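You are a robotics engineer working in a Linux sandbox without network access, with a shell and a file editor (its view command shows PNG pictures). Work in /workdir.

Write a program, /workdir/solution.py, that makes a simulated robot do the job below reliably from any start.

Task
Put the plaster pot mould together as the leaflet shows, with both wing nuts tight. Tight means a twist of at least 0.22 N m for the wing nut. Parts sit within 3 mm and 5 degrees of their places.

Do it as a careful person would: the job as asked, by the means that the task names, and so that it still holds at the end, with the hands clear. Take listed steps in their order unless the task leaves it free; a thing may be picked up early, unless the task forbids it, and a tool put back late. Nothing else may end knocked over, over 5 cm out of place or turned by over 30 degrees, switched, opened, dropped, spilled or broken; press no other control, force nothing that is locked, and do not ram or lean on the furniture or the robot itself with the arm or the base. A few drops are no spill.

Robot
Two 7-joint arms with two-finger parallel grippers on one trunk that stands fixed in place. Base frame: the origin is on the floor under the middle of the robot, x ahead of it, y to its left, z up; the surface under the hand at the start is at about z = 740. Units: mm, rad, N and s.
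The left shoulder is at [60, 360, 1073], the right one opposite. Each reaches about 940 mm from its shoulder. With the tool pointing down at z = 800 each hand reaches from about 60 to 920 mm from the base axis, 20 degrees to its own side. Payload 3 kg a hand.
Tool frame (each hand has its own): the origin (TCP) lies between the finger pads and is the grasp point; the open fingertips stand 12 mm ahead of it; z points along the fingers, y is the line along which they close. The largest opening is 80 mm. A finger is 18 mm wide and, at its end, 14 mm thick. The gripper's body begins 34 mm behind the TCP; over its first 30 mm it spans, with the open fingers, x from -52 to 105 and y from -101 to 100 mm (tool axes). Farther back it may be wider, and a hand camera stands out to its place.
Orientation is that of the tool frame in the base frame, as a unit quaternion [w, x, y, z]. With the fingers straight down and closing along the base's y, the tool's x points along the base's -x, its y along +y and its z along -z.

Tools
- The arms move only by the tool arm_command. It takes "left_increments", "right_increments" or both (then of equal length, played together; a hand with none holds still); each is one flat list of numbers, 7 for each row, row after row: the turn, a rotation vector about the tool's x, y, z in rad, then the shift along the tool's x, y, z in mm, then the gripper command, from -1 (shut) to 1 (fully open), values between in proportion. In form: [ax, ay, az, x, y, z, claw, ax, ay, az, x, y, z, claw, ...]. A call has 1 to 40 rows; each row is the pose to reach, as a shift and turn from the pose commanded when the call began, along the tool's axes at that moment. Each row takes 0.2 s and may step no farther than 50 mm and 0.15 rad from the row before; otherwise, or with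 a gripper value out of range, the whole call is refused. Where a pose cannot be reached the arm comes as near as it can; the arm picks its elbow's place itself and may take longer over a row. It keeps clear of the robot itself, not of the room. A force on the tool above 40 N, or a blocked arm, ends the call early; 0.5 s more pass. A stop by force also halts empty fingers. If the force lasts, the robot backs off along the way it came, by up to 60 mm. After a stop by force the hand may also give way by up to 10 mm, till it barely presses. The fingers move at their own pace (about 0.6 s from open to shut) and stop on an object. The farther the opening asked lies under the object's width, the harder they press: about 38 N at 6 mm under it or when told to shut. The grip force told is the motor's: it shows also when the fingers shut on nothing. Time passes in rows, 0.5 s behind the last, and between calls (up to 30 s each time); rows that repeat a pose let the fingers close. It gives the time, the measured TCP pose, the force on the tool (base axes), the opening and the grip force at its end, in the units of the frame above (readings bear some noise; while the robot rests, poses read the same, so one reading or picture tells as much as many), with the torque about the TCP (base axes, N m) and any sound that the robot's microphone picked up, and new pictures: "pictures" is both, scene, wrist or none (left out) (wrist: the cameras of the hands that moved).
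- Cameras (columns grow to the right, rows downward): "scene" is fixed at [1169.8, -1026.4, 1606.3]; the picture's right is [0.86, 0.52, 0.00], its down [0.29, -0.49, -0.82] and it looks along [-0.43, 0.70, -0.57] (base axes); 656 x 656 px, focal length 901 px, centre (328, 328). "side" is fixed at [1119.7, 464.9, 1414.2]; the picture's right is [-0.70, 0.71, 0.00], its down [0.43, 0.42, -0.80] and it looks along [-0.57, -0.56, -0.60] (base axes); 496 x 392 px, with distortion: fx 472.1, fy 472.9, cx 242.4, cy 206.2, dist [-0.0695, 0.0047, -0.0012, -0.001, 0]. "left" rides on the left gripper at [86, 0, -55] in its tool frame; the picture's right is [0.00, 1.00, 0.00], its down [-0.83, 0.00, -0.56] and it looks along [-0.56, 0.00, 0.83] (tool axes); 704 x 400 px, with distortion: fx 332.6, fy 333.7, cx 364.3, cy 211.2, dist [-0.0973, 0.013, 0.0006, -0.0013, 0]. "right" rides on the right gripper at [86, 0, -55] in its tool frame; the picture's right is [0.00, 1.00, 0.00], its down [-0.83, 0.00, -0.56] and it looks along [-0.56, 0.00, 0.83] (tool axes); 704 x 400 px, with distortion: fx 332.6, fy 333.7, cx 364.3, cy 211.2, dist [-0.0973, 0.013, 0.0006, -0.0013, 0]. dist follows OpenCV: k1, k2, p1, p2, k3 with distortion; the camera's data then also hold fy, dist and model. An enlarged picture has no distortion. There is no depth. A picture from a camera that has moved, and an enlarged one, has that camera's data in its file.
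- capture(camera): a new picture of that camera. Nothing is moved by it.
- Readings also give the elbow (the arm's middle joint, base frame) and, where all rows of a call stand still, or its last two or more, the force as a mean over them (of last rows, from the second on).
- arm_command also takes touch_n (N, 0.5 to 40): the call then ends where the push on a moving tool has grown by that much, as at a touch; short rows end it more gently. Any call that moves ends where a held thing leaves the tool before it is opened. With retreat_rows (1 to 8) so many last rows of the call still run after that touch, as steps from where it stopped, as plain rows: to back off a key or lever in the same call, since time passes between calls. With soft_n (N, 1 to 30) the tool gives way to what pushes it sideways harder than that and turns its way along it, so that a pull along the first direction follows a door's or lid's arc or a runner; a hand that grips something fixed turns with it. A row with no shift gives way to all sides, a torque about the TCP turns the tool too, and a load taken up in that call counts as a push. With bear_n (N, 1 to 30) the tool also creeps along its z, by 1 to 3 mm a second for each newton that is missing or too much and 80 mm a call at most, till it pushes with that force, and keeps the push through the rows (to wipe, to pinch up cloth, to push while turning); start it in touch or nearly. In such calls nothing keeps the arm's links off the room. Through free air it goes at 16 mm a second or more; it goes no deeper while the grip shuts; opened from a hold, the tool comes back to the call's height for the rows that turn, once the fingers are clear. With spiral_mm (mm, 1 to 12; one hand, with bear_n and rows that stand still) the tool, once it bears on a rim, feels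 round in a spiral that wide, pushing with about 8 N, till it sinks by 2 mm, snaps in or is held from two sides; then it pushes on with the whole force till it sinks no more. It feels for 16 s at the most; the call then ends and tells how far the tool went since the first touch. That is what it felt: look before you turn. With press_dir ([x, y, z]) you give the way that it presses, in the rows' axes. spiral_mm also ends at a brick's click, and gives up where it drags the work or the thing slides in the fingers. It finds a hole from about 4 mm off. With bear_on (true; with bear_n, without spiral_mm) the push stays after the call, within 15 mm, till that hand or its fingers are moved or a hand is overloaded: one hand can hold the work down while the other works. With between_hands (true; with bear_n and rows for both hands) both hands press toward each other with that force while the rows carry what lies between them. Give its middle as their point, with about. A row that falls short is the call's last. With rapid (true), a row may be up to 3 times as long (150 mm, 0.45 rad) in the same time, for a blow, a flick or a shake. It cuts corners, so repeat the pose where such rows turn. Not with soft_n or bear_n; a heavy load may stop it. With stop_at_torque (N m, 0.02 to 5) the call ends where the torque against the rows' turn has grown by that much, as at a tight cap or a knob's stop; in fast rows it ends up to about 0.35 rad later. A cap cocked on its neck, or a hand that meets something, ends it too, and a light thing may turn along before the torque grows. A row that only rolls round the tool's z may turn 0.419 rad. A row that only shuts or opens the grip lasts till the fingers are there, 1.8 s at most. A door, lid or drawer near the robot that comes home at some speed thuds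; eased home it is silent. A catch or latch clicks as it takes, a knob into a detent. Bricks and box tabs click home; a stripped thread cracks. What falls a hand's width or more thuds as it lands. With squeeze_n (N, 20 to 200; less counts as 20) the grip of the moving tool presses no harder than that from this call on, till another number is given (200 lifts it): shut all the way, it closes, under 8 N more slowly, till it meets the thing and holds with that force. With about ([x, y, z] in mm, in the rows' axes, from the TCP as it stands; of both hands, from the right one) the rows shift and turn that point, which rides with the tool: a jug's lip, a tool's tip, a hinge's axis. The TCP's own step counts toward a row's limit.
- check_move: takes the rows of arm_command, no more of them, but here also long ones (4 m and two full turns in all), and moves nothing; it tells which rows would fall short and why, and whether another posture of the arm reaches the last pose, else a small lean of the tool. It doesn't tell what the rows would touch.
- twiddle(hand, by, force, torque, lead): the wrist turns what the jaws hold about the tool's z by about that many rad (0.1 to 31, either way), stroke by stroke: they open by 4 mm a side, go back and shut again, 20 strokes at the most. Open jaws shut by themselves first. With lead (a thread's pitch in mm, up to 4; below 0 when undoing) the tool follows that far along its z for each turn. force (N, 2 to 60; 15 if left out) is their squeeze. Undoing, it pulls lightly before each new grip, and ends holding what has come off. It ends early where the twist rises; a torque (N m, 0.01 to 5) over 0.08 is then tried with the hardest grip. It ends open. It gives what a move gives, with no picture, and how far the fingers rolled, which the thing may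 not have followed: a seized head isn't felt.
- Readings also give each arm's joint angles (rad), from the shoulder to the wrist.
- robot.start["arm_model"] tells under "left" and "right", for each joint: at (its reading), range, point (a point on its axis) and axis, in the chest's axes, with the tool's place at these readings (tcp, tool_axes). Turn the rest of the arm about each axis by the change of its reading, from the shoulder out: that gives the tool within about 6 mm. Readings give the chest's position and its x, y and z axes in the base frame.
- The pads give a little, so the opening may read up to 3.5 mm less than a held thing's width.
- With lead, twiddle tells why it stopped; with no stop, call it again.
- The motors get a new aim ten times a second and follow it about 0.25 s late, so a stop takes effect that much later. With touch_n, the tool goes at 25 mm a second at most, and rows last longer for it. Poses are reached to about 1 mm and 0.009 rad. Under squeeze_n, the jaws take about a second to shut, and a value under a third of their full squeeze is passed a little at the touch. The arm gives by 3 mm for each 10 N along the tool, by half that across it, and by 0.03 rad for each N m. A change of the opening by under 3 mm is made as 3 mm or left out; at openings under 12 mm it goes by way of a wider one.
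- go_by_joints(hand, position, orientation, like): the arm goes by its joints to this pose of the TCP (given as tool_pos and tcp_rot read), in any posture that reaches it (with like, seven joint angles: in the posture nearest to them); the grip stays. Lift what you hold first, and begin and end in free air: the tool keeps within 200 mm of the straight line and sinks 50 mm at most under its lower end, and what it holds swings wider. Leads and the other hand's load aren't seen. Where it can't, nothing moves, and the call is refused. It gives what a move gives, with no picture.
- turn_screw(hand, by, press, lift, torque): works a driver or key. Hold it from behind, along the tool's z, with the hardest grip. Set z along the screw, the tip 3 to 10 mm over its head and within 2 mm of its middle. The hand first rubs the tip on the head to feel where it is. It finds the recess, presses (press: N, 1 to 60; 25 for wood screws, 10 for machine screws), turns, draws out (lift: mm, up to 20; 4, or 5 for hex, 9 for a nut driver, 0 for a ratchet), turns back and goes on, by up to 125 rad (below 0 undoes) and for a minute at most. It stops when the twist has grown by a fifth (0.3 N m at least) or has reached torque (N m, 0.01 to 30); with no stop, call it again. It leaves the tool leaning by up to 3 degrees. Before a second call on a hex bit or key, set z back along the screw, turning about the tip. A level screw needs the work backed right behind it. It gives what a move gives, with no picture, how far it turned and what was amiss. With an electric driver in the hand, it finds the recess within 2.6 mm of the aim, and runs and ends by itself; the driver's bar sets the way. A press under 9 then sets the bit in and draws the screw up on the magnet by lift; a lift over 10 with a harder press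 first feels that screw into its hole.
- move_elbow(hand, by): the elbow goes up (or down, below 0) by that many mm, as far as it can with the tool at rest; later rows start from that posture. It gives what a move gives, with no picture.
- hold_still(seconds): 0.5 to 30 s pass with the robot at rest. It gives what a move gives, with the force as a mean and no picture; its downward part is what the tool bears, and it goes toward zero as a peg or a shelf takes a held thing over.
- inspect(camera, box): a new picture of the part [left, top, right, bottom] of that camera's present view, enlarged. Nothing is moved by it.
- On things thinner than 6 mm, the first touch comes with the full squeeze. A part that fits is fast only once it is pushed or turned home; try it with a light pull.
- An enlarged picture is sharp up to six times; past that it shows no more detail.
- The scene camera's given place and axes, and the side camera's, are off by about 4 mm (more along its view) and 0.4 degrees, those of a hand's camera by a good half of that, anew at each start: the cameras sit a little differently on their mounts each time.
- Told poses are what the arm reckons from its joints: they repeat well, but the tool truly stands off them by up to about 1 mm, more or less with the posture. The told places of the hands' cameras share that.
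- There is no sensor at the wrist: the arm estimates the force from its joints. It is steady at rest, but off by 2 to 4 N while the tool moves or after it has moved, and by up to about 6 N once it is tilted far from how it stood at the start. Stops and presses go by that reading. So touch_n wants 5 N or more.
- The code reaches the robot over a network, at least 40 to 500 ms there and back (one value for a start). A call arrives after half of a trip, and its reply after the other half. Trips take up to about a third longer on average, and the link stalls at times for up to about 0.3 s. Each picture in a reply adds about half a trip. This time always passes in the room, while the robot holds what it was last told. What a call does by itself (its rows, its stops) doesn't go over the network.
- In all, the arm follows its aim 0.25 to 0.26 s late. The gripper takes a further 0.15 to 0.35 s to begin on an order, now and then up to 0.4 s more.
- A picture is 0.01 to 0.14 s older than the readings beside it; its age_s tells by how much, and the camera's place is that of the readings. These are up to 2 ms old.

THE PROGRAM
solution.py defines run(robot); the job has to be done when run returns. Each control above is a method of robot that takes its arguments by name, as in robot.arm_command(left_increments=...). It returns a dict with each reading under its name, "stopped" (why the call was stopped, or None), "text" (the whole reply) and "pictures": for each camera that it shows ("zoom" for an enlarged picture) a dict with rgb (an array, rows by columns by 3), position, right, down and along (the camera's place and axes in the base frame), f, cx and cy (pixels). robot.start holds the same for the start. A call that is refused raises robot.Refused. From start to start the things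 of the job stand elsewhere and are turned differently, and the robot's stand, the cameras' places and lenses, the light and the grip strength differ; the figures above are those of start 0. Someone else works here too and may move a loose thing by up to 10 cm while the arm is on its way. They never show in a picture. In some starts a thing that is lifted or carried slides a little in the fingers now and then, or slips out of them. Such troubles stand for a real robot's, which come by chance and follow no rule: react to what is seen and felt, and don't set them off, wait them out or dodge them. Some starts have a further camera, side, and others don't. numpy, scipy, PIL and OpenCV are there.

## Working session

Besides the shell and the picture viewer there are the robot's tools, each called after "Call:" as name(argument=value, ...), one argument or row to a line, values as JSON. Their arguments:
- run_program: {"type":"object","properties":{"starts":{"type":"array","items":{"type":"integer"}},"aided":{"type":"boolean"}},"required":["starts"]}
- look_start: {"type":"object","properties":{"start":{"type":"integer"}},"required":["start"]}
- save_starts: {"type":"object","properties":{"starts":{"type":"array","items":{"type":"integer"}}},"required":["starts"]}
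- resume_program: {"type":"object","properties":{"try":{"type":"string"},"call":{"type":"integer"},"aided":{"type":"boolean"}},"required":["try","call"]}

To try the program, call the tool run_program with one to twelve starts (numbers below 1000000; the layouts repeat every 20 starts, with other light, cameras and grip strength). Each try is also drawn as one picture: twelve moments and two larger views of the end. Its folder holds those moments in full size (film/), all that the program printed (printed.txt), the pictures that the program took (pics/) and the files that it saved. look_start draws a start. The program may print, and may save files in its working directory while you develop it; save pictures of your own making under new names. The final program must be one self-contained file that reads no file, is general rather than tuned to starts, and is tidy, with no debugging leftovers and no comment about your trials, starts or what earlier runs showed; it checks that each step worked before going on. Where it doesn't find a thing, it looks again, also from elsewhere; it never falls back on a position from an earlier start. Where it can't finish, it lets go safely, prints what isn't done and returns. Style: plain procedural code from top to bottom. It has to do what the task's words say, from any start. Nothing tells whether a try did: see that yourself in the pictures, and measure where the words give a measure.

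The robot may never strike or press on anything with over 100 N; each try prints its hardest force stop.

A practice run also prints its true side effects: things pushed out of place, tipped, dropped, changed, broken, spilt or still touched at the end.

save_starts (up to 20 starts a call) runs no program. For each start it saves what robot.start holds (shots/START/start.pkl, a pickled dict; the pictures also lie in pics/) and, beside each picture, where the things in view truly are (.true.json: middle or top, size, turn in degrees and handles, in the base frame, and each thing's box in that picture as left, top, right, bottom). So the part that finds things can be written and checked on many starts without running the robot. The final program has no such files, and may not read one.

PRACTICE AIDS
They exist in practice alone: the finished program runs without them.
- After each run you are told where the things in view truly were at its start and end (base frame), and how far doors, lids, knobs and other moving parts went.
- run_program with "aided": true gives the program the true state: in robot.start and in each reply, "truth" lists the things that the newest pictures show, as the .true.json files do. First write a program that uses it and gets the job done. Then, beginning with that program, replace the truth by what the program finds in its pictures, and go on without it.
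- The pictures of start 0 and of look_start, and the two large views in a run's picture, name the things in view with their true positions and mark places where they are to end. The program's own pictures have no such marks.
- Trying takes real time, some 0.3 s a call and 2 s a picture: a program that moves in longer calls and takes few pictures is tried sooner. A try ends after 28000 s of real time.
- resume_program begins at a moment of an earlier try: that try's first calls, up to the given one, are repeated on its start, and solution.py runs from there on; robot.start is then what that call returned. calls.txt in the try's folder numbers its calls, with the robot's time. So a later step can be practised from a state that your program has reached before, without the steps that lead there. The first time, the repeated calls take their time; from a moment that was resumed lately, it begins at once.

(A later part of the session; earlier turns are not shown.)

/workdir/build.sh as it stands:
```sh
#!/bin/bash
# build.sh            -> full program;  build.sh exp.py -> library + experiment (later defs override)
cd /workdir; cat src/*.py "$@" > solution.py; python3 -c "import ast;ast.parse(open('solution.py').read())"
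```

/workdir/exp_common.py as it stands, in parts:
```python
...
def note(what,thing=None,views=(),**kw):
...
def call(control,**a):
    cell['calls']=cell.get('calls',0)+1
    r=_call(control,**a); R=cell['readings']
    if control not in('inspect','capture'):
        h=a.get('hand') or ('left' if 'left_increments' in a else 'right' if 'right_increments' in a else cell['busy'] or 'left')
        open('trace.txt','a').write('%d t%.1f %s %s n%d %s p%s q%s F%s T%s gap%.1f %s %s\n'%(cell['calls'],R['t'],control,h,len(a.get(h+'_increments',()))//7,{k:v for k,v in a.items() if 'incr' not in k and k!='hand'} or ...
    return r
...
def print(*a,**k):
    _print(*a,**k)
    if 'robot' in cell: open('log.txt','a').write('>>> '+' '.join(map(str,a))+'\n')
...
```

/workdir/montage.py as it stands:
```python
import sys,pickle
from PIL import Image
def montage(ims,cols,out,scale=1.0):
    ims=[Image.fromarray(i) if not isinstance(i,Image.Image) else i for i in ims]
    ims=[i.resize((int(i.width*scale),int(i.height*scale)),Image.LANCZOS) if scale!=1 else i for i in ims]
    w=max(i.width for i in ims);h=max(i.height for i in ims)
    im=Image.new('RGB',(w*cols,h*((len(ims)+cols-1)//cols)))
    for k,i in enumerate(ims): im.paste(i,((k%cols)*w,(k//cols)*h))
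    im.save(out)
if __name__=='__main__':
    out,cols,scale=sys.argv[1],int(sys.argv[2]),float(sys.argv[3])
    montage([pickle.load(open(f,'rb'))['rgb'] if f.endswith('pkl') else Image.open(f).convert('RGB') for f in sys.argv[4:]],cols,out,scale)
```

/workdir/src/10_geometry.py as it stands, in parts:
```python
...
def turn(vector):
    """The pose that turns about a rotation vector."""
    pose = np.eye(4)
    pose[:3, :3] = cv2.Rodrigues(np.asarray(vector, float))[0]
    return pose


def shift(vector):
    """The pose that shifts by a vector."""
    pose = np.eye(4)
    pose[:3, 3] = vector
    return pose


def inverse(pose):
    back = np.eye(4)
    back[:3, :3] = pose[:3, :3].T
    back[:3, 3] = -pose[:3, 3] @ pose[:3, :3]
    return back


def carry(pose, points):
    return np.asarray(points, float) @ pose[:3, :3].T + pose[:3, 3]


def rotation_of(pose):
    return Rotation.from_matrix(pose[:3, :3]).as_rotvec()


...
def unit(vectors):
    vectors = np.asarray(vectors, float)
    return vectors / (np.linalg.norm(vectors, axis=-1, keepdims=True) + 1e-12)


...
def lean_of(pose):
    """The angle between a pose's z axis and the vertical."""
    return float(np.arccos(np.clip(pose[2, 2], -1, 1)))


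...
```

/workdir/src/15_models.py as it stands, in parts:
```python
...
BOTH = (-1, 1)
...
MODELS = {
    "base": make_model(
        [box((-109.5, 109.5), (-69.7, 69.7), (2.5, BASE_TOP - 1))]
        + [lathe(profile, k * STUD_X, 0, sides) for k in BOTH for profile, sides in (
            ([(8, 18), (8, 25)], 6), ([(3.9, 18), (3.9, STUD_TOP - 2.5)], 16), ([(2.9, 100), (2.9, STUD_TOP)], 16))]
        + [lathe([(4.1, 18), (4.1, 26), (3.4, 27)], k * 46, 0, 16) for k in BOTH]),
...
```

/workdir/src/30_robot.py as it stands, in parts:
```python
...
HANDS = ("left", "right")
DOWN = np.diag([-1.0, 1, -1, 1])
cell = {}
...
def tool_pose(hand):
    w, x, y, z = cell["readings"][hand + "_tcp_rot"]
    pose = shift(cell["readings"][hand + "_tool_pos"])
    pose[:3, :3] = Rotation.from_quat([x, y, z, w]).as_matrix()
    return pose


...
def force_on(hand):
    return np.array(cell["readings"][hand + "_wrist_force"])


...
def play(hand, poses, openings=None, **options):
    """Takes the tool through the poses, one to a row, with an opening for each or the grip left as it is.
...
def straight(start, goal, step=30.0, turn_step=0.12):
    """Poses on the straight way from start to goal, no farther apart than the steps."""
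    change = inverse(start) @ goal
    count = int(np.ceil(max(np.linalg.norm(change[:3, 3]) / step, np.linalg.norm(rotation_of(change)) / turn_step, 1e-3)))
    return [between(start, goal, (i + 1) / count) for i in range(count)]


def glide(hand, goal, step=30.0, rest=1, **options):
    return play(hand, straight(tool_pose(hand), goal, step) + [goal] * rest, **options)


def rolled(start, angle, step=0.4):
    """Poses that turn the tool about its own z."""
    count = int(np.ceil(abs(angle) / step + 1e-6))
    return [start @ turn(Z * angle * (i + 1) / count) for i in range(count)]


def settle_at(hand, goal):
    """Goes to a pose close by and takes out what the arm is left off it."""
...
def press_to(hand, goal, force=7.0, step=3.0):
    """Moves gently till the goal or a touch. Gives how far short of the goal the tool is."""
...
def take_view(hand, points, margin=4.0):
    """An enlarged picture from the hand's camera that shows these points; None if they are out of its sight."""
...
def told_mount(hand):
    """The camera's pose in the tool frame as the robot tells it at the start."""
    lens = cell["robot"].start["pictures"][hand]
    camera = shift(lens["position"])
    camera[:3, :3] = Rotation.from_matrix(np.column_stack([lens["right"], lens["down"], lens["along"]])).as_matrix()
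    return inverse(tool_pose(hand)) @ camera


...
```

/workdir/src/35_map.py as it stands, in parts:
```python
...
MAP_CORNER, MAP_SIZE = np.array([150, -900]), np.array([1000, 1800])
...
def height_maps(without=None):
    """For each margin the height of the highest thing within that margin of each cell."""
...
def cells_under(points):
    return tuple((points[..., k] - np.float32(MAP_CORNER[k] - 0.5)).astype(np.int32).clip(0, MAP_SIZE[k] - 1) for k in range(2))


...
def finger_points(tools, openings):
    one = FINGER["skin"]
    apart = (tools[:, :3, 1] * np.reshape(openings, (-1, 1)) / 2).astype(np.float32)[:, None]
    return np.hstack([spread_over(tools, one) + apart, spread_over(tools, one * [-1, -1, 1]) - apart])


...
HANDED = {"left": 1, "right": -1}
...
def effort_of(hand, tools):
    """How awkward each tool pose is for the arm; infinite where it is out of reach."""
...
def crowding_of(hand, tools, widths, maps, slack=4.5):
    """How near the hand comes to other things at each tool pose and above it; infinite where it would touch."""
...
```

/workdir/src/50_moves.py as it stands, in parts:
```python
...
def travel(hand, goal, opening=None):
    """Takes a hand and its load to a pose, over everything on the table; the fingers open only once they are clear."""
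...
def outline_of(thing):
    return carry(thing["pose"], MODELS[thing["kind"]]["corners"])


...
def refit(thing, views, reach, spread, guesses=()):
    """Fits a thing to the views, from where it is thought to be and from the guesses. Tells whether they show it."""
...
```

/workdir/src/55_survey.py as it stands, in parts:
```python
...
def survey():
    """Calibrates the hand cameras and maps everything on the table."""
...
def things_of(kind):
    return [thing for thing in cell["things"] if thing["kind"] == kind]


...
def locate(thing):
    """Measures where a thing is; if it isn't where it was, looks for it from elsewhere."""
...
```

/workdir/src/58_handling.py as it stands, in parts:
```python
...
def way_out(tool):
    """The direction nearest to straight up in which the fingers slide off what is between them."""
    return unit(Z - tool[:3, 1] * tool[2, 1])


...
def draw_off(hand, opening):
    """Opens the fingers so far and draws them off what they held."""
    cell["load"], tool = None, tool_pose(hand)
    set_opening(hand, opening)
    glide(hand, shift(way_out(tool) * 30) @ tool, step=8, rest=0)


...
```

View /workdir/tmp/m.png

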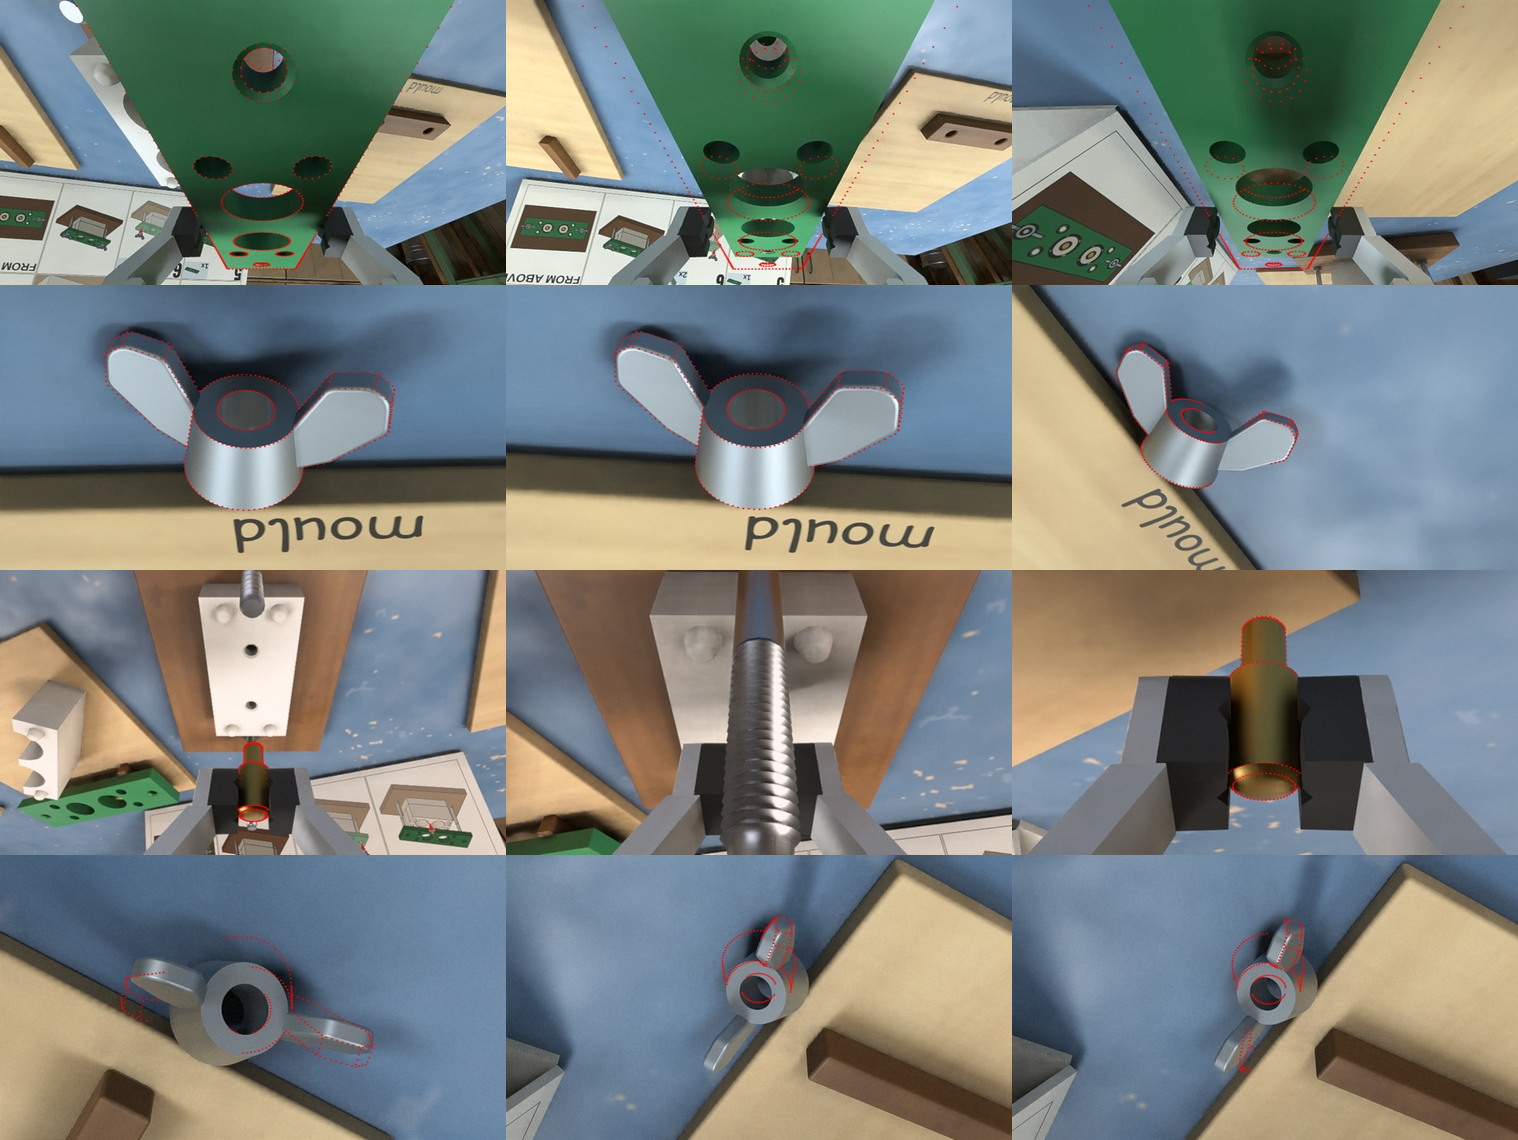

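```bash
cd /workdir
cat > exp_grip.py <<'E'

def precision(hand):
    out=open('prec.txt','a')
    def rel(rows,name,**o):
        nonlocal aim
        call('arm_command',**{hand+'_increments':[float(n) for r in rows for n in (*rotation_of(r),*r[:3,3],1.0)]},**o)
        aim=aim@rows[-1]; e=tool_pose(hand)[:3,3]-aim[:3,3]
        out.write('%s e%s rot%s F%s t%.1f\n'%(name,e,rotation_of(tool_pose(hand)@inverse(aim))*1000,force_on(hand),cell['readings']['t']))
    aim=tool_pose(hand); I=np.eye(4)
    for goal in (shift([600,100*HANDED[hand],900])@DOWN, shift([720,100*HANDED[hand],880])@turn(Z*1.5)@DOWN):
        rel([inverse(aim)@p for p in straight(aim,goal)]+[inverse(aim)@goal],'travel')
        for k in range(2): rel([I,I],'hold')
        call('hold_still',seconds=2); rel([I],'after still')
        for k in range(3): rel([shift(Z*4),shift(Z*4)],'down4')
        for d in (X*.5,X*.5,X*.5,-X*.5,-X*.5,-X*.5,Y*.5,Y*.5,Y*.5,-Y*.5,-Y*.5,-Y*.5): rel([shift(d)]*2,'lat %s'%d)
        rel([shift(-Z*12)]*2,'up12')
        for k in range(3):
            rel(rolled(I,np.pi*HANDED[hand]*-1*(1 if goal[0,3]<700 else HANDED[hand]))if 0 else rolled(I,1.5),'roll+'); rel([I,I],'hold'); rel(rolled(I,-1.5),'roll-'); rel([I,I],'hold')
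        for k in range(2): rel([shift(Z*z) for z in (2,4,6,8)],'touch',touch_n=7); rel([shift(-Z*8)]*2,'up')
    out.close()
def wing_grip(nut,pitch,along_nut,clear,squeeze):
    N=nut['pose']; best=None; maps=height_maps(without=nut)
    for hand in HANDS:
        for way in BOTH:
            y=unit(N[:3,0]*[1,1,0])*way; out=unit(N[:3,2]*[1,1,0]); z=-Z*np.cos(pitch)-out*np.sin(pitch)
            tool=shift(carry(N,[0,0,along_nut])); tool[:3,:3]=np.column_stack([np.cross(y,z),y,z])
            low=finger_points(tool[None],50)[0][:,2].min(); ground=maps[2][cells_under(finger_points(tool[None],50)[0][::7])].max()
            ground=min(ground,carry(N,MODELS['nut']['corners'])[:,2].min()+.01) 
            d=(low-ground-clear)/z[2]; tool=shift(-z*d)@tool
            c=effort_of(hand,tool[None])[0]+crowding_of(hand,(shift(Z*1.5)@tool)[None],np.array([43.]),maps)[0]
            if np.isfinite(c) and (best is None or c<best[0]): best=(c,hand,tool)
    if best is None: note('no grip',pitch=pitch); return
    c,hand,tool=best; grip=inverse(N)@tool; height=N[2,3]
    travel(hand,shift(way_out(tool)*45)@tool,56)
    view=take_view(hand,outline_of(nut),margin=8); refit(nut,[view],3,(1,1,.3,.005,.005,.02))
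    tool=shift(Z*(height-nut['pose'][2,3]))@nut['pose']@grip
    settle_at(hand,shift(Z*25)@tool); short=press_to(hand,tool,step=4)
    note('at',nut,[take_view(hand,outline_of(nut),margin=20)],hand=hand,pitch=pitch,along=along_nut,clear=clear,sq=squeeze,g=grip[:3,3],err=tool_pose(hand)[:3,3]-tool[:3,3])
    play(hand,[tool_pose(hand)]*(2 if squeeze>100 else 8),[0]*8,squeeze_n=squeeze)
    note('shut',nut,[take_view(hand,outline_of(nut),margin=20)],hand=hand)
    g=inverse(tool_pose(hand))@nut['pose']; at=tool_pose(hand)
    glide(hand,shift(Z*12)@at,step=6)
    note('lifted',dict(nut,pose=tool_pose(hand)@g),[take_view(hand,carry(tool_pose(hand)@g,MODELS['nut']['corners']),margin=20)],hand=hand)
    press_to(hand,at,step=4); draw_off(hand,56)
def run(robot):
    cell.update(robot=robot, readings=dict(robot.start), opening={hand: 80 for hand in HANDS}, busy="right", load=None,
                things=[], grips={}, moulds={}, tint={}, clutter=np.full(MAP_SIZE, 1015, np.float32))
    cell["mount"] = {hand: told_mount(hand) for hand in HANDS}
    if robot.start.get('truth') is not None and not any(t['name']=='wing nut' and t['tilt']>20 for t in robot.start['truth']):
        precision('left'); return
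    survey()
    nut=max(things_of('nut'),key=lambda n:lean_of(n['pose']))
    for args in ((0,16,1,200),(.25,16,1,200),(.6,16,1,200),(.85,16,1,200),(.25,18,1,200),(.6,14,1,200),(.25,16,1,20),(.6,16,1,20)):
        try:
            locate(nut)
            if abs(lean_of(nut['pose'])-1.69)>.2: break
            wing_grip(nut,*args)
        except Setback as s: print(s)
E
./build.sh exp_common.py exp_grip.py; cat tmp/layouts.txt | grep -i "nut" | head -5
```

```text
   wing nut [609.0, 124.0, 760.0] [43.0, 19.0, 22.0] -103.0 0 [749.0, 771.0]
   wing nut [593.0, 232.0, 760.0] [43.0, 19.0, 22.0] 133.0 0 [749.0, 771.0]
   wing nut [674.0, 215.0, 760.0] [43.0, 19.0, 22.0] -156.0 0 [749.0, 771.0]
   wing nut [667.0, 275.0, 760.0] [43.0, 19.0, 22.0] -109.0 0 [749.0, 771.0]
   wing nut [620.0, -237.0, 748.0] [43.0, 19.0, 22.0] 0.0 97 [732.0, 763.0]
```

Call:
run_program(
  starts=[3,6,12,14,4],
  aided=true,
)

```text
start 3: the program ran to its end; ended at 208 s after 103 calls; force stops 0; side effects: none; picture: runs/025_start3/film.png
truly, at the start (base frame, mm): mould base middle [643.0, 30.0, 794.0], turned 20.0 degrees; plaster foot piece middle [657.0, 287.0, 763.0], turned -87.0 degrees; drain pin middle [646.0, 416.0, 746.0], turned -170.0 degrees; plaster side piece middle [536.0, 207.0, 774.0], turned 125.0 degrees; drain pin middle [717.0, 196.0, 764.0], turned -127.0 degrees; plaster side piece middle [612.0, -189.0, 775.0], turned 47.0 degrees; pouring plate middle [722.0, -222.0, 767.0], turned -91.0 degrees; wing nut middle [532.0, -240.0, 760.0], turned 169.0 degrees; wing nut middle [573.0, -353.0, 748.0], turned -179.0 degrees; ware board middle [647.0, -221.0, 750.0], turned -91.0 degrees; ware board middle [662.0, 287.0, 752.0], turned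 -87.0 degrees; tea towel middle [633.0, -504.0, 758.0], its own corners [[626.0, -490.0, 741.0], [580.0, -596.0, 745.0], [589.0, -589.0, 754.0], [742.0, -428.0, 741.0]], 30% lying open
truly, at the end (base frame, mm): mould base middle [643.0, 30.0, 794.0], turned 20.0 degrees; plaster foot piece middle [657.0, 287.0, 763.0], turned -87.0 degrees; drain pin middle [646.0, 416.0, 746.0], turned -170.0 degrees; plaster side piece middle [536.0, 207.0, 774.0], turned 125.0 degrees; drain pin middle [717.0, 196.0, 764.0], turned -127.0 degrees; plaster side piece middle [612.0, -189.0, 775.0], turned 47.0 degrees; pouring plate middle [722.0, -222.0, 767.0], turned -91.0 degrees; wing nut middle [532.0, -240.0, 760.0], turned 169.0 degrees; wing nut middle [565.0, -344.0, 748.0], turned 139.0 degrees; ware board middle [647.0, -221.0, 750.0], turned -91.0 degrees; tea towel middle [633.0, -504.0, 758.0], its own corners [[626.0, -490.0, 741.0], [580.0, -596.0, 745.0], [589.0, -589.0, 754.0], [742.0, -428.0, 741.0]], 30% lying open; pink mailer left inner wall middle [410.0, -693.0, 741.0], turned to 0.0 degrees (shut 90.0, open 0.0); pink mailer left wall top middle [410.0, -728.0, 741.0], turned to 0.0 degrees (shut 90.0, open 0.0); ware board middle [662.0, 287.0, 752.0], turned -87.0 degrees
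truly, parts that move: pink mailer left inner wall turns from 90 (shut) to 0 (open) degrees: 0 at the start, 0 to 0 on the way, 0 at the end; pink mailer left wall top turns from 90 (shut) to 0 (open) degrees: 0 at the start, 0 to 0 on the way, 0 at the end; pink mailer left outer wall turns from 90 (shut) to 0 (open) degrees: -0 at the start, -0 to -0 on the way, -0 at the end; pink mailer left back ear turns from 90 (shut) to 0 (open) degrees: 0 at the start, 0 to 0 on the way, 0 at the end; pink mailer left lid wing turns from 90 (shut) to 0 (open) degrees: 0 at the start, 0 to 0 on the way, 0 at the end

start 6: the program ran to its end; ended at 144 s after 64 calls; force stops 0; side effects: none; picture: runs/025_start6/film.png
truly, at the start (base frame, mm): mould base middle [649.0, 134.0, 794.0], turned 14.0 degrees; plaster foot piece middle [704.0, 404.0, 763.0], turned -87.0 degrees; drain pin middle [586.0, 487.0, 764.0], turned -14.0 degrees; plaster side piece middle [790.0, 348.0, 775.0], turned -104.0 degrees; drain pin middle [787.0, 507.0, 764.0], turned 12.0 degrees; plaster side piece middle [598.0, -133.0, 775.0], turned 5.0 degrees; pouring plate middle [785.0, -110.0, 767.0], turned -90.0 degrees; wing nut middle [565.0, -206.0, 748.0], turned -91.0 degrees; wing nut middle [640.0, -214.0, 760.0], turned -132.0 degrees; ware board middle [710.0, -110.0, 750.0], turned -90.0 degrees; ware board middle [709.0, 404.0, 752.0], turned -87.0 degrees; tea towel middle [683.0, -404.0, 758.0], its own corners [[676.0, -391.0, 741.0], [630.0, -496.0, 745.0], [639.0, -489.0, 754.0], [791.0, -328.0, 741.0]], 30% lying open
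truly, at the end (base frame, mm): mould base middle [649.0, 134.0, 794.0], turned 14.0 degrees; plaster foot piece middle [704.0, 404.0, 763.0], turned -87.0 degrees; drain pin middle [586.0, 487.0, 764.0], turned -14.0 degrees; plaster side piece middle [790.0, 348.0, 775.0], turned -104.0 degrees; drain pin middle [787.0, 507.0, 764.0], turned 12.0 degrees; plaster side piece middle [598.0, -133.0, 775.0], turned 5.0 degrees; pouring plate middle [785.0, -110.0, 767.0], turned -90.0 degrees; wing nut middle [565.0, -206.0, 748.0], turned -91.0 degrees; wing nut middle [640.0, -214.0, 760.0], turned -132.0 degrees; ware board middle [710.0, -110.0, 750.0], turned -90.0 degrees; tea towel middle [683.0, -404.0, 758.0], its own corners [[676.0, -391.0, 741.0], [630.0, -496.0, 745.0], [639.0, -489.0, 754.0], [791.0, -328.0, 741.0]], 30% lying open; pink mailer left inner wall middle [460.0, -593.0, 741.0], turned to 0.0 degrees (shut 90.0, open 0.0); ware board middle [709.0, 404.0, 752.0], turned -87.0 degrees; pink mailer left wall top middle [460.0, -628.0, 741.0], turned to 0.0 degrees (shut 90.0, open 0.0)
truly, parts that move: pink mailer left inner wall turns from 90 (shut) to 0 (open) degrees: 0 at the start, 0 to 0 on the way, 0 at the end; pink mailer left wall top turns from 90 (shut) to 0 (open) degrees: 0 at the start, 0 to 0 on the way, 0 at the end; pink mailer left outer wall turns from 90 (shut) to 0 (open) degrees: -0 at the start, -0 to -0 on the way, -0 at the end; pink mailer left back ear turns from 90 (shut) to 0 (open) degrees: 0 at the start, 0 to 0 on the way, 0 at the end; pink mailer left front ear turns from 90 (shut) to 0 (open) degrees: -0 at the start, -0 to -0 on the way, -0 at the end; pink mailer left lid wing turns from 90 (shut) to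 0 (open) degrees: 0 at the start, 0 to 0 on the way, 0 at the end

start 12: the program ran to its end; ended at 283 s after 124 calls; force stops 0; side effects: none; picture: runs/025_start12/film.png
truly, at the start (base frame, mm): mould base middle [656.0, -3.0, 794.0], turned -75.0 degrees; plaster foot piece middle [658.0, 259.0, 763.0], turned -89.0 degrees; drain pin middle [549.0, 173.0, 764.0], turned -78.0 degrees; plaster side piece middle [687.0, 356.0, 775.0], turned -8.0 degrees; drain pin middle [767.0, 171.0, 764.0], turned 137.0 degrees; plaster side piece middle [577.0, -267.0, 775.0], turned -28.0 degrees; pouring plate middle [735.0, -260.0, 767.0], turned -90.0 degrees; wing nut middle [628.0, -389.0, 748.0], turned -11.0 degrees; wing nut middle [547.0, -357.0, 760.0], turned -112.0 degrees; ware board middle [660.0, -260.0, 750.0], turned -90.0 degrees; ware board middle [663.0, 259.0, 752.0], turned -89.0 degrees; tea towel middle [633.0, -554.0, 758.0], its own corners [[626.0, -540.0, 741.0], [580.0, -646.0, 745.0], [589.0, -639.0, 754.0], [742.0, -478.0, 741.0]], 30% lying open; leaflet middle [919.0, 77.0, 873.0], turned -90.0 degrees
truly, at the end (base frame, mm): mould base middle [656.0, -3.0, 794.0], turned -75.0 degrees; plaster foot piece middle [658.0, 259.0, 763.0], turned -89.0 degrees; drain pin middle [549.0, 173.0, 764.0], turned -78.0 degrees; plaster side piece middle [687.0, 356.0, 775.0], turned -8.0 degrees; drain pin middle [767.0, 171.0, 764.0], turned 137.0 degrees; plaster side piece middle [577.0, -267.0, 775.0], turned -28.0 degrees; pouring plate middle [735.0, -260.0, 767.0], turned -90.0 degrees; wing nut middle [629.0, -388.0, 748.0], turned -10.0 degrees; wing nut middle [547.0, -357.0, 760.0], turned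 -112.0 degrees; ware board middle [660.0, -260.0, 750.0], turned -90.0 degrees; tea towel middle [633.0, -554.0, 758.0], its own corners [[626.0, -540.0, 741.0], [580.0, -646.0, 745.0], [589.0, -639.0, 754.0], [742.0, -478.0, 741.0]], 30% lying open; pink mailer left inner wall middle [410.0, -743.0, 741.0], turned to 0.0 degrees (shut 90.0, open 0.0)
truly, parts that move: pink mailer left inner wall turns from 90 (shut) to 0 (open) degrees: 0 at the start, 0 to 0 on the way, 0 at the end; pink mailer left wall top turns from 90 (shut) to 0 (open) degrees: 0 at the start, 0 to 0 on the way, 0 at the end; pink mailer left back ear turns from 90 (shut) to 0 (open) degrees: 0 at the start, 0 to 0 on the way, 0 at the end

start 14: the program ran to its end; ended at 210 s after 89 calls; force stops 0; side effects: none; picture: runs/025_start14/film.png
truly, at the start (base frame, mm): mould base middle [647.0, -11.0, 794.0], turned 5.0 degrees; plaster foot piece middle [646.0, 308.0, 763.0], turned -91.0 degrees; drain pin middle [766.0, 238.0, 764.0], turned 178.0 degrees; plaster side piece middle [726.0, 307.0, 775.0], turned 89.0 degrees; drain pin middle [592.0, 395.0, 764.0], turned -21.0 degrees; plaster side piece middle [651.0, -227.0, 775.0], turned -86.0 degrees; pouring plate middle [730.0, -221.0, 767.0], turned -86.0 degrees; wing nut middle [597.0, -246.0, 760.0], turned 73.0 degrees; wing nut middle [514.0, -263.0, 748.0], turned 102.0 degrees; ware board middle [651.0, 308.0, 752.0], turned -91.0 degrees; ware board middle [656.0, -226.0, 750.0], turned -86.0 degrees
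truly, at the end (base frame, mm): mould base middle [647.0, -11.0, 794.0], turned 5.0 degrees; plaster foot piece middle [646.0, 308.0, 763.0], turned -91.0 degrees; drain pin middle [766.0, 238.0, 764.0], turned 178.0 degrees; plaster side piece middle [726.0, 307.0, 775.0], turned 89.0 degrees; drain pin middle [592.0, 395.0, 764.0], turned -21.0 degrees; plaster side piece middle [651.0, -227.0, 775.0], turned -86.0 degrees; pouring plate middle [730.0, -221.0, 767.0], turned -86.0 degrees; wing nut middle [597.0, -246.0, 760.0], turned 73.0 degrees; wing nut middle [524.0, -269.0, 748.0], turned 143.0 degrees; ware board middle [656.0, -226.0, 750.0], turned -86.0 degrees; tea towel middle [633.0, -504.0, 758.0], its own corners [[626.0, -491.0, 741.0], [580.0, -596.0, 745.0], [589.0, -589.0, 754.0], [741.0, -428.0, 741.0]], 30% lying open; pink mailer left inner wall middle [410.0, -693.0, 741.0], turned to 0.0 degrees (shut 90.0, open 0.0); pink mailer left wall top middle [410.0, -728.0, 741.0], turned to 0.0 degrees (shut 90.0, open 0.0); pink mailer left outer wall middle [410.0, -764.0, 741.0], turned to -0.0 degrees (shut 90.0, open 0.0); pink mailer left back ear middle [495.0, -776.0, 741.0], turned to 0.0 degrees (shut 90.0, open 0.0)
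truly, parts that move: pink mailer left inner wall turns from 90 (shut) to 0 (open) degrees: 0 at the start, 0 to 0 on the way, 0 at the end; pink mailer left wall top turns from 90 (shut) to 0 (open) degrees: 0 at the start, 0 to 0 on the way, 0 at the end; pink mailer left outer wall turns from 90 (shut) to 0 (open) degrees: -0 at the start, -0 to -0 on the way, -0 at the end; pink mailer left back ear turns from 90 (shut) to 0 (open) degrees: 0 at the start, 0 to 0 on the way, 0 at the end

start 4: the program ran to its end; ended at 97 s after 74 calls; force stops 0; side effects: none; picture: runs/025_start4/film.png
truly, at the start (base frame, mm): mould base middle [656.0, 71.0, 794.0], turned 11.0 degrees; plaster foot piece middle [649.0, 396.0, 763.0], turned -47.0 degrees; drain pin middle [554.0, 365.0, 764.0], turned 10.0 degrees; plaster side piece middle [762.0, 374.0, 775.0], turned -113.0 degrees; drain pin middle [529.0, 256.0, 755.0], turned -146.0 degrees; plaster side piece middle [574.0, -246.0, 775.0], turned -9.0 degrees; pouring plate middle [722.0, -170.0, 767.0], turned -78.0 degrees; wing nut middle [575.0, -134.0, 760.0], turned 106.0 degrees; wing nut middle [616.0, -347.0, 751.0], turned 83.0 degrees; ware board middle [648.0, -185.0, 750.0], turned -78.0 degrees; ware board middle [660.0, 300.0, 752.0], turned -90.0 degrees; tea towel middle [633.0, -504.0, 758.0], its own corners [[626.0, -491.0, 741.0], [580.0, -596.0, 745.0], [589.0, -589.0, 754.0], [741.0, -428.0, 741.0]], 30% lying open; leaflet middle [924.0, -20.0, 873.0], turned -92.0 degrees
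truly, at the end (base frame, mm): mould base middle [656.0, 71.0, 794.0], turned 11.0 degrees; plaster foot piece middle [649.0, 396.0, 763.0], turned -47.0 degrees; drain pin middle [554.0, 365.0, 764.0], turned 10.0 degrees; plaster side piece middle [762.0, 374.0, 775.0], turned -113.0 degrees; drain pin middle [529.0, 256.0, 755.0], turned -146.0 degrees; plaster side piece middle [574.0, -246.0, 775.0], turned -9.0 degrees; pouring plate middle [722.0, -170.0, 767.0], turned -78.0 degrees; wing nut middle [575.0, -134.0, 760.0], turned 106.0 degrees; wing nut middle [616.0, -347.0, 751.0], turned 83.0 degrees; leaflet middle [924.0, -20.0, 873.0], turned -92.0 degrees; ware board middle [660.0, 300.0, 752.0], turned -90.0 degrees; ware board middle [648.0, -185.0, 750.0], turned -78.0 degrees; tea towel middle [633.0, -504.0, 758.0], its own corners [[626.0, -491.0, 741.0], [580.0, -596.0, 745.0], [589.0, -589.0, 754.0], [741.0, -428.0, 741.0]], 30% lying open
```

```bash
cd /workdir; cat runs/025_start4/prec.txt | sed 's/  */ /g' | head -75; for s in 3 6 12 14; do echo == $s; grep " at nut\| shut\| lifted\|no grip\|>>>" runs/025_start$s/log.txt | sed 's/ yaw.*lean [0-9.]*//' | cut -c1-190; done
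```

```text
travel e[ 0. -0.1 -0.2] rot[ 2. -0. -2.] F[ 1. 1. -0.6] t2.7
hold e[0.1 0.1 0.1] rot[ 0. 0. -2.] F[ 0.8 1. -0.6] t3.8
hold e[0.1 0.2 0. ] rot[ 0. 0. -2.] F[ 0.8 0.9 -0.6] t4.9
after still e[0.1 0.2 0. ] rot[ 0. 0. -2.] F[ 0.8 0.9 -0.6] t8.6
down4 e[0.1 0.2 0.1] rot[ 0. 0. -2.] F[ 0.8 -0.6 1. ] t9.7
down4 e[ 0.4 -0.2 0.1] rot[ 0. 0. -2.] F[0.4 0.5 0.3] t10.8
down4 e[ 0.1 -0.1 -0.1] rot[ 0. 0. -2.] F[ 0.4 0.6 -0.5] t11.9
lat [0.5 0. 0. ] e[ 0.7 -0.1 0. ] rot[ 0. 0. -2.] F[ 0.3 0.6 -0.5] t13.0
lat [0.5 0. 0. ] e[0.1 0.4 0.1] rot[ 0. 0. -2.] F[0. 1.4 0.3] t14.2
lat [0.5 0. 0. ] e[0.6 0.4 0. ] rot[ 0. 0. -2.] F[0. 1.4 0.2] t15.3
lat [-0.5 -0. -0. ] e[0.1 0.4 0. ] rot[ 0. 0. -2.] F[0. 1.4 0.4] t16.5
lat [-0.5 -0. -0. ] e[-0.4 0.4 0. ] rot[ 0. 0. -2.] F[0. 1.4 0.3] t17.6
lat [-0.5 -0. -0. ] e[ 0. -0. -0.3] rot[ 0. 0. -2.] F[-0.3 0.7 -0.5] t18.7
lat [0. 0.5 0. ] e[0.7 0.7 0. ] rot[0. 0. 0.] F[ 0.2 0.1 -0.5] t19.9
lat [0. 0.5 0. ] e[0.6 0.1 0. ] rot[ 0. 0. -2.] F[ 0.2 0.1 -0.5] t21.0
lat [0. 0.5 0. ] e[ 0.3 0.9 -0.1] rot[ 0. 0. -2.] F[ 0.2 -0.7 0. ] t22.2
lat [-0. -0.5 -0. ] e[ 0.5 -0.2 -0.2] rot[ 0. 0. -2.] F[-0.2 0.5 0.5] t23.3
lat [-0. -0.5 -0. ] e[ 0.5 0.3 -0.1] rot[ 0. 0. -2.] F[-0.2 0.5 0.5] t24.4
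lat [-0. -0.5 -0. ] e[0.2 0.1 0.1] rot[ 0. 0. -2.] F[0.2 0.3 0. ] t25.5
up12 e[0.5 0.2 0.3] rot[ 0. 0. -2.] F[ 0.3 -0.1 -2.5] t26.6
roll+ e[0.9 0.4 0.4] rot[ 4.39 -4.09 -5.76] F[-0.3 0.1 -0.8] t28.1
hold e[0.7 0.4 0.5] rot[ 1.56 -4.19 1.36] F[ 0. 0. -0.5] t29.3
roll- e[0.3 0.1 0. ] rot[-2. 2. 6.] F[0.2 1. 0.2] t30.8
hold e[ 0.4 0.4 -0.1] rot[-2. 2. -2.] F[ 0.2 0.7 -0.1] t31.9
roll+ e[ 0.3 0.1 -0.2] rot[ 4.29 -1.26 -4.3 ] F[ 0.4 0.6 -0.8] t33.4
hold e[0.5 0.2 0.1] rot[ 4.29 -1.26 1.36] F[ 0.5 0.9 -0.4] t34.6
roll- e[ 0.1 0.3 -0.4] rot[-2. 2. 8.] F[ 1.8 1.3 -0.4] t36.2
hold e[ 0.2 0.3 -0.2] rot[-2. 2. -2.] F[ 1.8 1.7 -1. ] t37.3
roll+ e[ 0.7 -0. 0.3] rot[ 4.29 -1.26 -1.47] F[-0.6 0.6 0.3] t38.8
hold e[ 0.7 -0. 0.2] rot[ 4.29 -1.26 1.36] F[-0.2 0.9 -0.1] t39.9
roll- e[ 0.6 0.8 -0.2] rot[-4. 2. 6.] F[-0.5 1.4 0. ] t41.4
hold e[ 0.5 0.5 -0.1] rot[-2. 2. -4.] F[-0.2 1.7 0. ] t42.5
touch e[-0.1 0.8 0.1] rot[-2. 2. -4.] F[0.5 0.6 0.3] t44.1
up e[0.2 0.6 0. ] rot[-2. 2. -4.] F[ 1.4 0.8 -0.3] t45.2
touch e[ 0.7 0.7 -0.1] rot[-2. 2. -4.] F[1. 1. 0.7] t46.7
up e[ 0.4 0.6 -0.2] rot[-2. 2. -4.] F[-1.4 0. -0.9] t47.8
travel e[0.5 0.3 0. ] rot[-1.26 4.29 2.93] F[ 1. -0.6 -0.7] t51.4
hold e[0.6 0.4 0.2] rot[-1.26 4.29 1.47] F[ 1. -0.6 -0.7] t52.5
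hold e[0.5 0.4 0.1] rot[-1.26 4.29 1.47] F[ 0.9 -0.6 -0.7] t53.6
after still e[0.5 0.4 0.1] rot[-1.26 4.29 1.47] F[ 0.9 -0.6 -0.6] t57.2
down4 e[ 0.3 0.4 -0.2] rot[-1.26 4.29 1.47] F[ 1.2 -0.4 0.1] t58.3
down4 e[0.2 0.5 0.2] rot[-1.26 4.29 1.47] F[ 0.1 -0.9 0.2] t59.5
down4 e[ 0.4 0.4 -0.3] rot[-1.26 4.29 1.47] F[0.2 1.4 0.7] t60.6
lat [0.5 0. 0. ] e[ 0.44 0.9 -0.3 ] rot[-1.26 4.29 1.47] F[0.3 1.5 0.8] t61.7
lat [0.5 0. 0. ] e[-0.23 0.5 -0.1 ] rot[-1.26 4.29 1.47] F[0.1 0.9 0.7] t62.9
lat [0.5 0. 0. ] e[-0.09 1.1 -0.1 ] rot[-1.26 4.29 1.47] F[0.2 0.9 0.6] t64.0
lat [-0.5 -0. -0. ] e[-0.23 0.5 -0.1 ] rot[-1.26 4.29 1.47] F[0.1 1. 0.7] t65.1
lat [-0.5 -0. -0. ] e[-0.26 0.1 -0.1 ] rot[-1.26 4.29 1.47] F[0.1 1. 0.7] t66.3
lat [-0.5 -0. -0. ] e[ 0.3 0.4 -0.1] rot[-1.26 4.29 1.47] F[0. 0.3 0.7] t67.4
lat [0. 0.5 0. ] e[ 0.8 0.26 -0.1 ] rot[-1.26 4.29 1.47] F[0. 0.3 0.7] t68.5
lat [0. 0.5 0. ] e[0.6 0.73 0. ] rot[-1.26 4.29 1.47] F[0.4 0.4 0.8] t69.7
lat [0. 0.5 0. ] e[1.2 0.79 0. ] rot[-1.26 4.29 1.47] F[0.4 0.4 0.8] t70.8
lat [-0. -0.5 -0. ] e[0.7 0.83 0. ] rot[-1.26 4.29 1.47] F[0.4 0.4 0.8] t71.9
lat [-0. -0.5 -0. ] e[0.2 0.86 0. ] rot[-1.26 4.29 1.47] F[0.4 0.4 0.8] t73.0
lat [-0. -0.5 -0. ] e[0.5 0.3 0. ] rot[-1.26 4.29 1.47] F[-0.2 0.5 0.7] t74.2
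up12 e[0.6 0.5 0. ] rot[-1.36 1.46 1.47] F[-0.7 0.5 -1.7] t75.3
roll+ e[0.4 0.1 0. ] rot[ 2. 2. -8.] F[ 0. 0.2 -0.3] t76.8
hold e[ 0.5 0.4 -0.1] rot[2. 2. 0.] F[1.1 0.7 0.2] t77.9
roll- e[ 0.2 0.3 -0.1] rot[-2.83 0.1 5.76] F[ 0.3 0.2 -0.8] t79.5
hold e[0.3 0.3 0.1] rot[-2.83 0.1 1.47] F[ 0.3 0.5 -0.7] t80.7
roll+ e[ 0.1 -0.4 0.7] rot[ 4. -0. -10.] F[ 1. -0.1 -0.7] t82.2
hold e[0.5 0. 0.5] rot[ 2. -0. -2.] F[ 1. 0.8 -0.6] t83.3
roll- e[0.7 0.2 0. ] rot[-1.46 -1.36 2.93] F[ 1.7 1.5 -0.6] t85.0
hold e[0.7 0.3 0.2] rot[-0.1 -2.83 -1.36] F[ 1.7 1.1 -0.7] t86.1
roll+ e[ 0.3 -0.2 0.2] rot[ 2. -6. -10.] F[-1.5 0.5 0.8] t87.7
hold e[0.5 0.2 0.2] rot[ 2. -6. -2.] F[-1. 0.7 0.8] t88.8
roll- e[ 0.5 -0.2 0.3] rot[-0.1 -2.83 11.41] F[ 0.2 0.5 -0.2] t90.3
hold e[ 0.4 -0.2 0.3] rot[-0.1 -2.83 2.93] F[ 0.8 0.8 -0.8] t91.4
touch e[ 0.1 0. -0.2] rot[-0.1 -2.83 2.93] F[-0.4 0.2 -0.6] t92.9
up e[ 0.2 0.3 -0.2] rot[-1.56 -4.19 2.93] F[ 0.2 0.1 -1.3] t94.0
touch e[ 0.1 0.3 -0.3] rot[-0.1 -2.83 4.3 ] F[ 0.5 0.7 -0.3] t95.6
up e[0.2 0.1 0.2] rot[-0.1 -2.83 2.93] F[ 0.2 1.1 -0.2] t96.7
== 3
17 t89 at nut [ 573. -342.51 749.08] p [ 573.9 -358.8 752.9] F [-0.6 -0.4 1.2] Tz -0.08 gap 55.9 pitch 0 along 16 clear 1 sq 200 g [ 1.34 5.65 15.28] err [ 0.18 -0.43 -0.41]
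18 t91 shut nut [ 573. -342.51 749.08] p [ 573.9 -358.7 753. ] F [-1.1 -0.2 1.4] Tz -0.07 gap 41.2
19 t93 lifted nut [ 572.9 -342.31 761.28] p [ 573.8 -358.5 765.2] F [-1.2 0.6 -0.7] Tz -0.14 gap 41.2
22 t119 at nut [ 573.15 -341.14 749.5 ] p [ 573.9 -359.3 754.2] F [-0.7 0.3 2.7] Tz -0.03 gap 55.9 pitch 0.25 along 16 clear 1 sq 200 g [ 1.58 7.02 16.96] err [-0.11 -0.48 -0.37]
23 t121 shut nut [ 573.15 -341.14 749.5 ] p [ 573.7 -359.3 754.2] F [-0.4 0.4 0.7] Tz -0.03 gap 41.2
24 t123 lifted nut [ 573.25 -340.74 760.8 ] p [ 573.8 -358.9 765.5] F [-1.6 0.5 -0.7] Tz -0.13 gap 41.2
27 t151 at nut [ 572.8 -340.87 749.14] p [ 574. -361.6 755.5] F [-4.2 0.9 3. ] Tz -0.24 gap 55.8 pitch 0.6 along 16 clear 1 sq 200 g [ 1.81 7.8 20.18] err [0.2 0.24 0.55]
28 t153 shut nut [ 572.8 -340.87 749.14] p [ 573.3 -361.9 755.4] F [-1.5 -0.2 1.8] Tz -0.23 gap 10.9
29 t155 lifted nut [ 572.7 -340.57 761.24] p [ 573.2 -361.6 767.5] F [-3.3 0.1 -0.5] Tz -0.21 gap 10.9
31 t170 no grip pitch 0.85
33 t179 no grip pitch 0.25
35 t189 no grip pitch 0.6
37 t198 no grip pitch 0.25
39 t207 no grip pitch 0.6
== 6
16 t80 no grip pitch 0
18 t89 no grip pitch 0.25
20 t98 no grip pitch 0.6
22 t107 no grip pitch 0.85
24 t116 no grip pitch 0.25
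26 t126 no grip pitch 0.6
28 t135 no grip pitch 0.25
30 t144 no grip pitch 0.6
== 12
17 t100 at nut [ 629.57 -378.49 749.16] p [ 627.4 -394.3 753. ] F [ 1.5 -0.3 -2.5] Tz 0.25 gap 56.0 pitch 0 along 16 clear 1 sq 200 g [ 1.28 5.51 15.35] err [ 0.41 -0.12 -0.26]
18 t102 shut nut [ 629.57 -378.49 749.16] p [ 627.5 -394.1 753.1] F [ 1.2 0.4 -2.2] Tz 0.08 gap 41.2
19 t105 lifted nut [ 628.6 -378.79 760.76] p [ 626.5 -394.4 764.7] F [ 0.7 0.3 -2.7] Tz -0.16 gap 41.2
24 t156 at nut [ 630.17 -376.57 749.46] p [ 628. -394.2 754.4] F [-2. -0.3 -2.2] Tz 0.08 gap 56.0 pitch 0.25 along 16 clear 1 sq 200 g [ 1.7 6.98 16.97] err [ 0.55 -0.13 -0.13]
25 t159 shut nut [ 630.17 -376.57 749.46] p [ 627.7 -393.9 754.6] F [-0.6 -0.1 -2.8] Tz -0.07 gap 40.9
26 t161 lifted nut [ 630.57 -376.37 761.06] p [ 628.1 -393.7 766.2] F [ 0.2 0.2 -2.9] Tz -0.07 gap 40.9
28 t177 no grip pitch 0.6
30 t187 no grip pitch 0.85
33 t212 at nut [ 630.45 -376.62 749.35] p [ 628.1 -395.8 754.6] F [-1. 0.6 -1. ] Tz 0.20 gap 55.7 pitch 0.25 along 18 clear 1 sq 200 g [ 1.76 7.26 18.99] err [0.65 0.34 0.05]
34 t215 shut nut [ 630.45 -376.62 749.35] p [ 627.6 -396. 754.8] F [-0.1 0.9 0.6] Tz 0.08 gap 40.3
35 t217 lifted nut [ 630.67 -376.92 761.06] p [ 627.8 -396.3 766.5] F [ 0.2 0.3 -2. ] Tz 0.13 gap 40.3
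37 t234 no grip pitch 0.6
40 t260 at nut [ 630.33 -376.7 749.53] p [ 627.4 -394.4 754.8] F [-0.7 0.9 -2.3] Tz 0.07 gap 56.0 pitch 0.25 along 16 clear 1 sq 20 g [ 1.65 7.01 16.96] err [-0.27 -0.2 0.24]
41 t264 shut nut [ 630.33 -376.7 749.53] p [ 627.4 -394.3 754.8] F [-0.8 1. -2.3] Tz 0.06 gap 41.2
42 t266 lifted nut [ 630.3 -376. 760.92] p [ 627.4 -393.6 766.2] F [-0.5 0. -2.9] Tz -0.25 gap 41.2
44 t283 no grip pitch 0.6
== 14
17 t102 at nut [ 524.07 -260.41 749.03] p [ 508.2 -263.3 754.2] F [0.8 0.4 2.4] Tz 0.00 gap 56.0 pitch 0 along 16 clear 1 sq 200 g [-1.39 5.66 15.25] err [-0.25 -0.1 0.89]
18 t105 shut nut [ 524.07 -260.41 749.03] p [ 508.2 -263.2 753.8] F [0.9 0.3 2. ] Tz 0.05 gap 41.0
19 t107 lifted nut [ 524.37 -259.81 761.43] p [ 508.5 -262.6 766.2] F [ 0.6 0.5 -1. ] Tz 0.11 gap 41.0
22 t139 at nut [ 525.03 -260.66 749.23] p [ 507.6 -263.7 755.3] F [-1. -0.8 0.6] Tz 0.12 gap 56.0 pitch 0.25 along 16 clear 1 sq 200 g [-1.78 7.08 16.93] err [ 0.04 -0.19 0.7 ]
23 t142 shut nut [ 525.03 -260.66 749.23] p [ 508.1 -263.6 755.3] F [-0.7 -1.8 0.8] Tz 0.20 gap 10.4
24 t144 lifted nut [ 524.82 -260.36 760.99] p [ 507.9 -263.3 767.1] F [-0.2 -0.8 -1.7] Tz 0.04 gap 10.4
26 t157 no grip pitch 0.6
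28 t167 no grip pitch 0.85
30 t178 no grip pitch 0.25
32 t188 no grip pitch 0.6
34 t199 no grip pitch 0.25
36 t209 no grip pitch 0.6
```

```bash
cd /workdir && python3 montage.py tmp/m.png 2 1.0 runs/025_start14/n017_0_nut.jpg runs/025_start14/n019_0_nut.jpg runs/025_start14/n022_0_nut.jpg runs/025_start14/n023_0_nut.jpg runs/025_start3/n027_0_nut.jpg runs/025_start3/n028_0_nut.jpg runs/025_start12/n033_0_nut.jpg runs/025_start12/n035_0_nut.jpg
```

```text
(no output)
```

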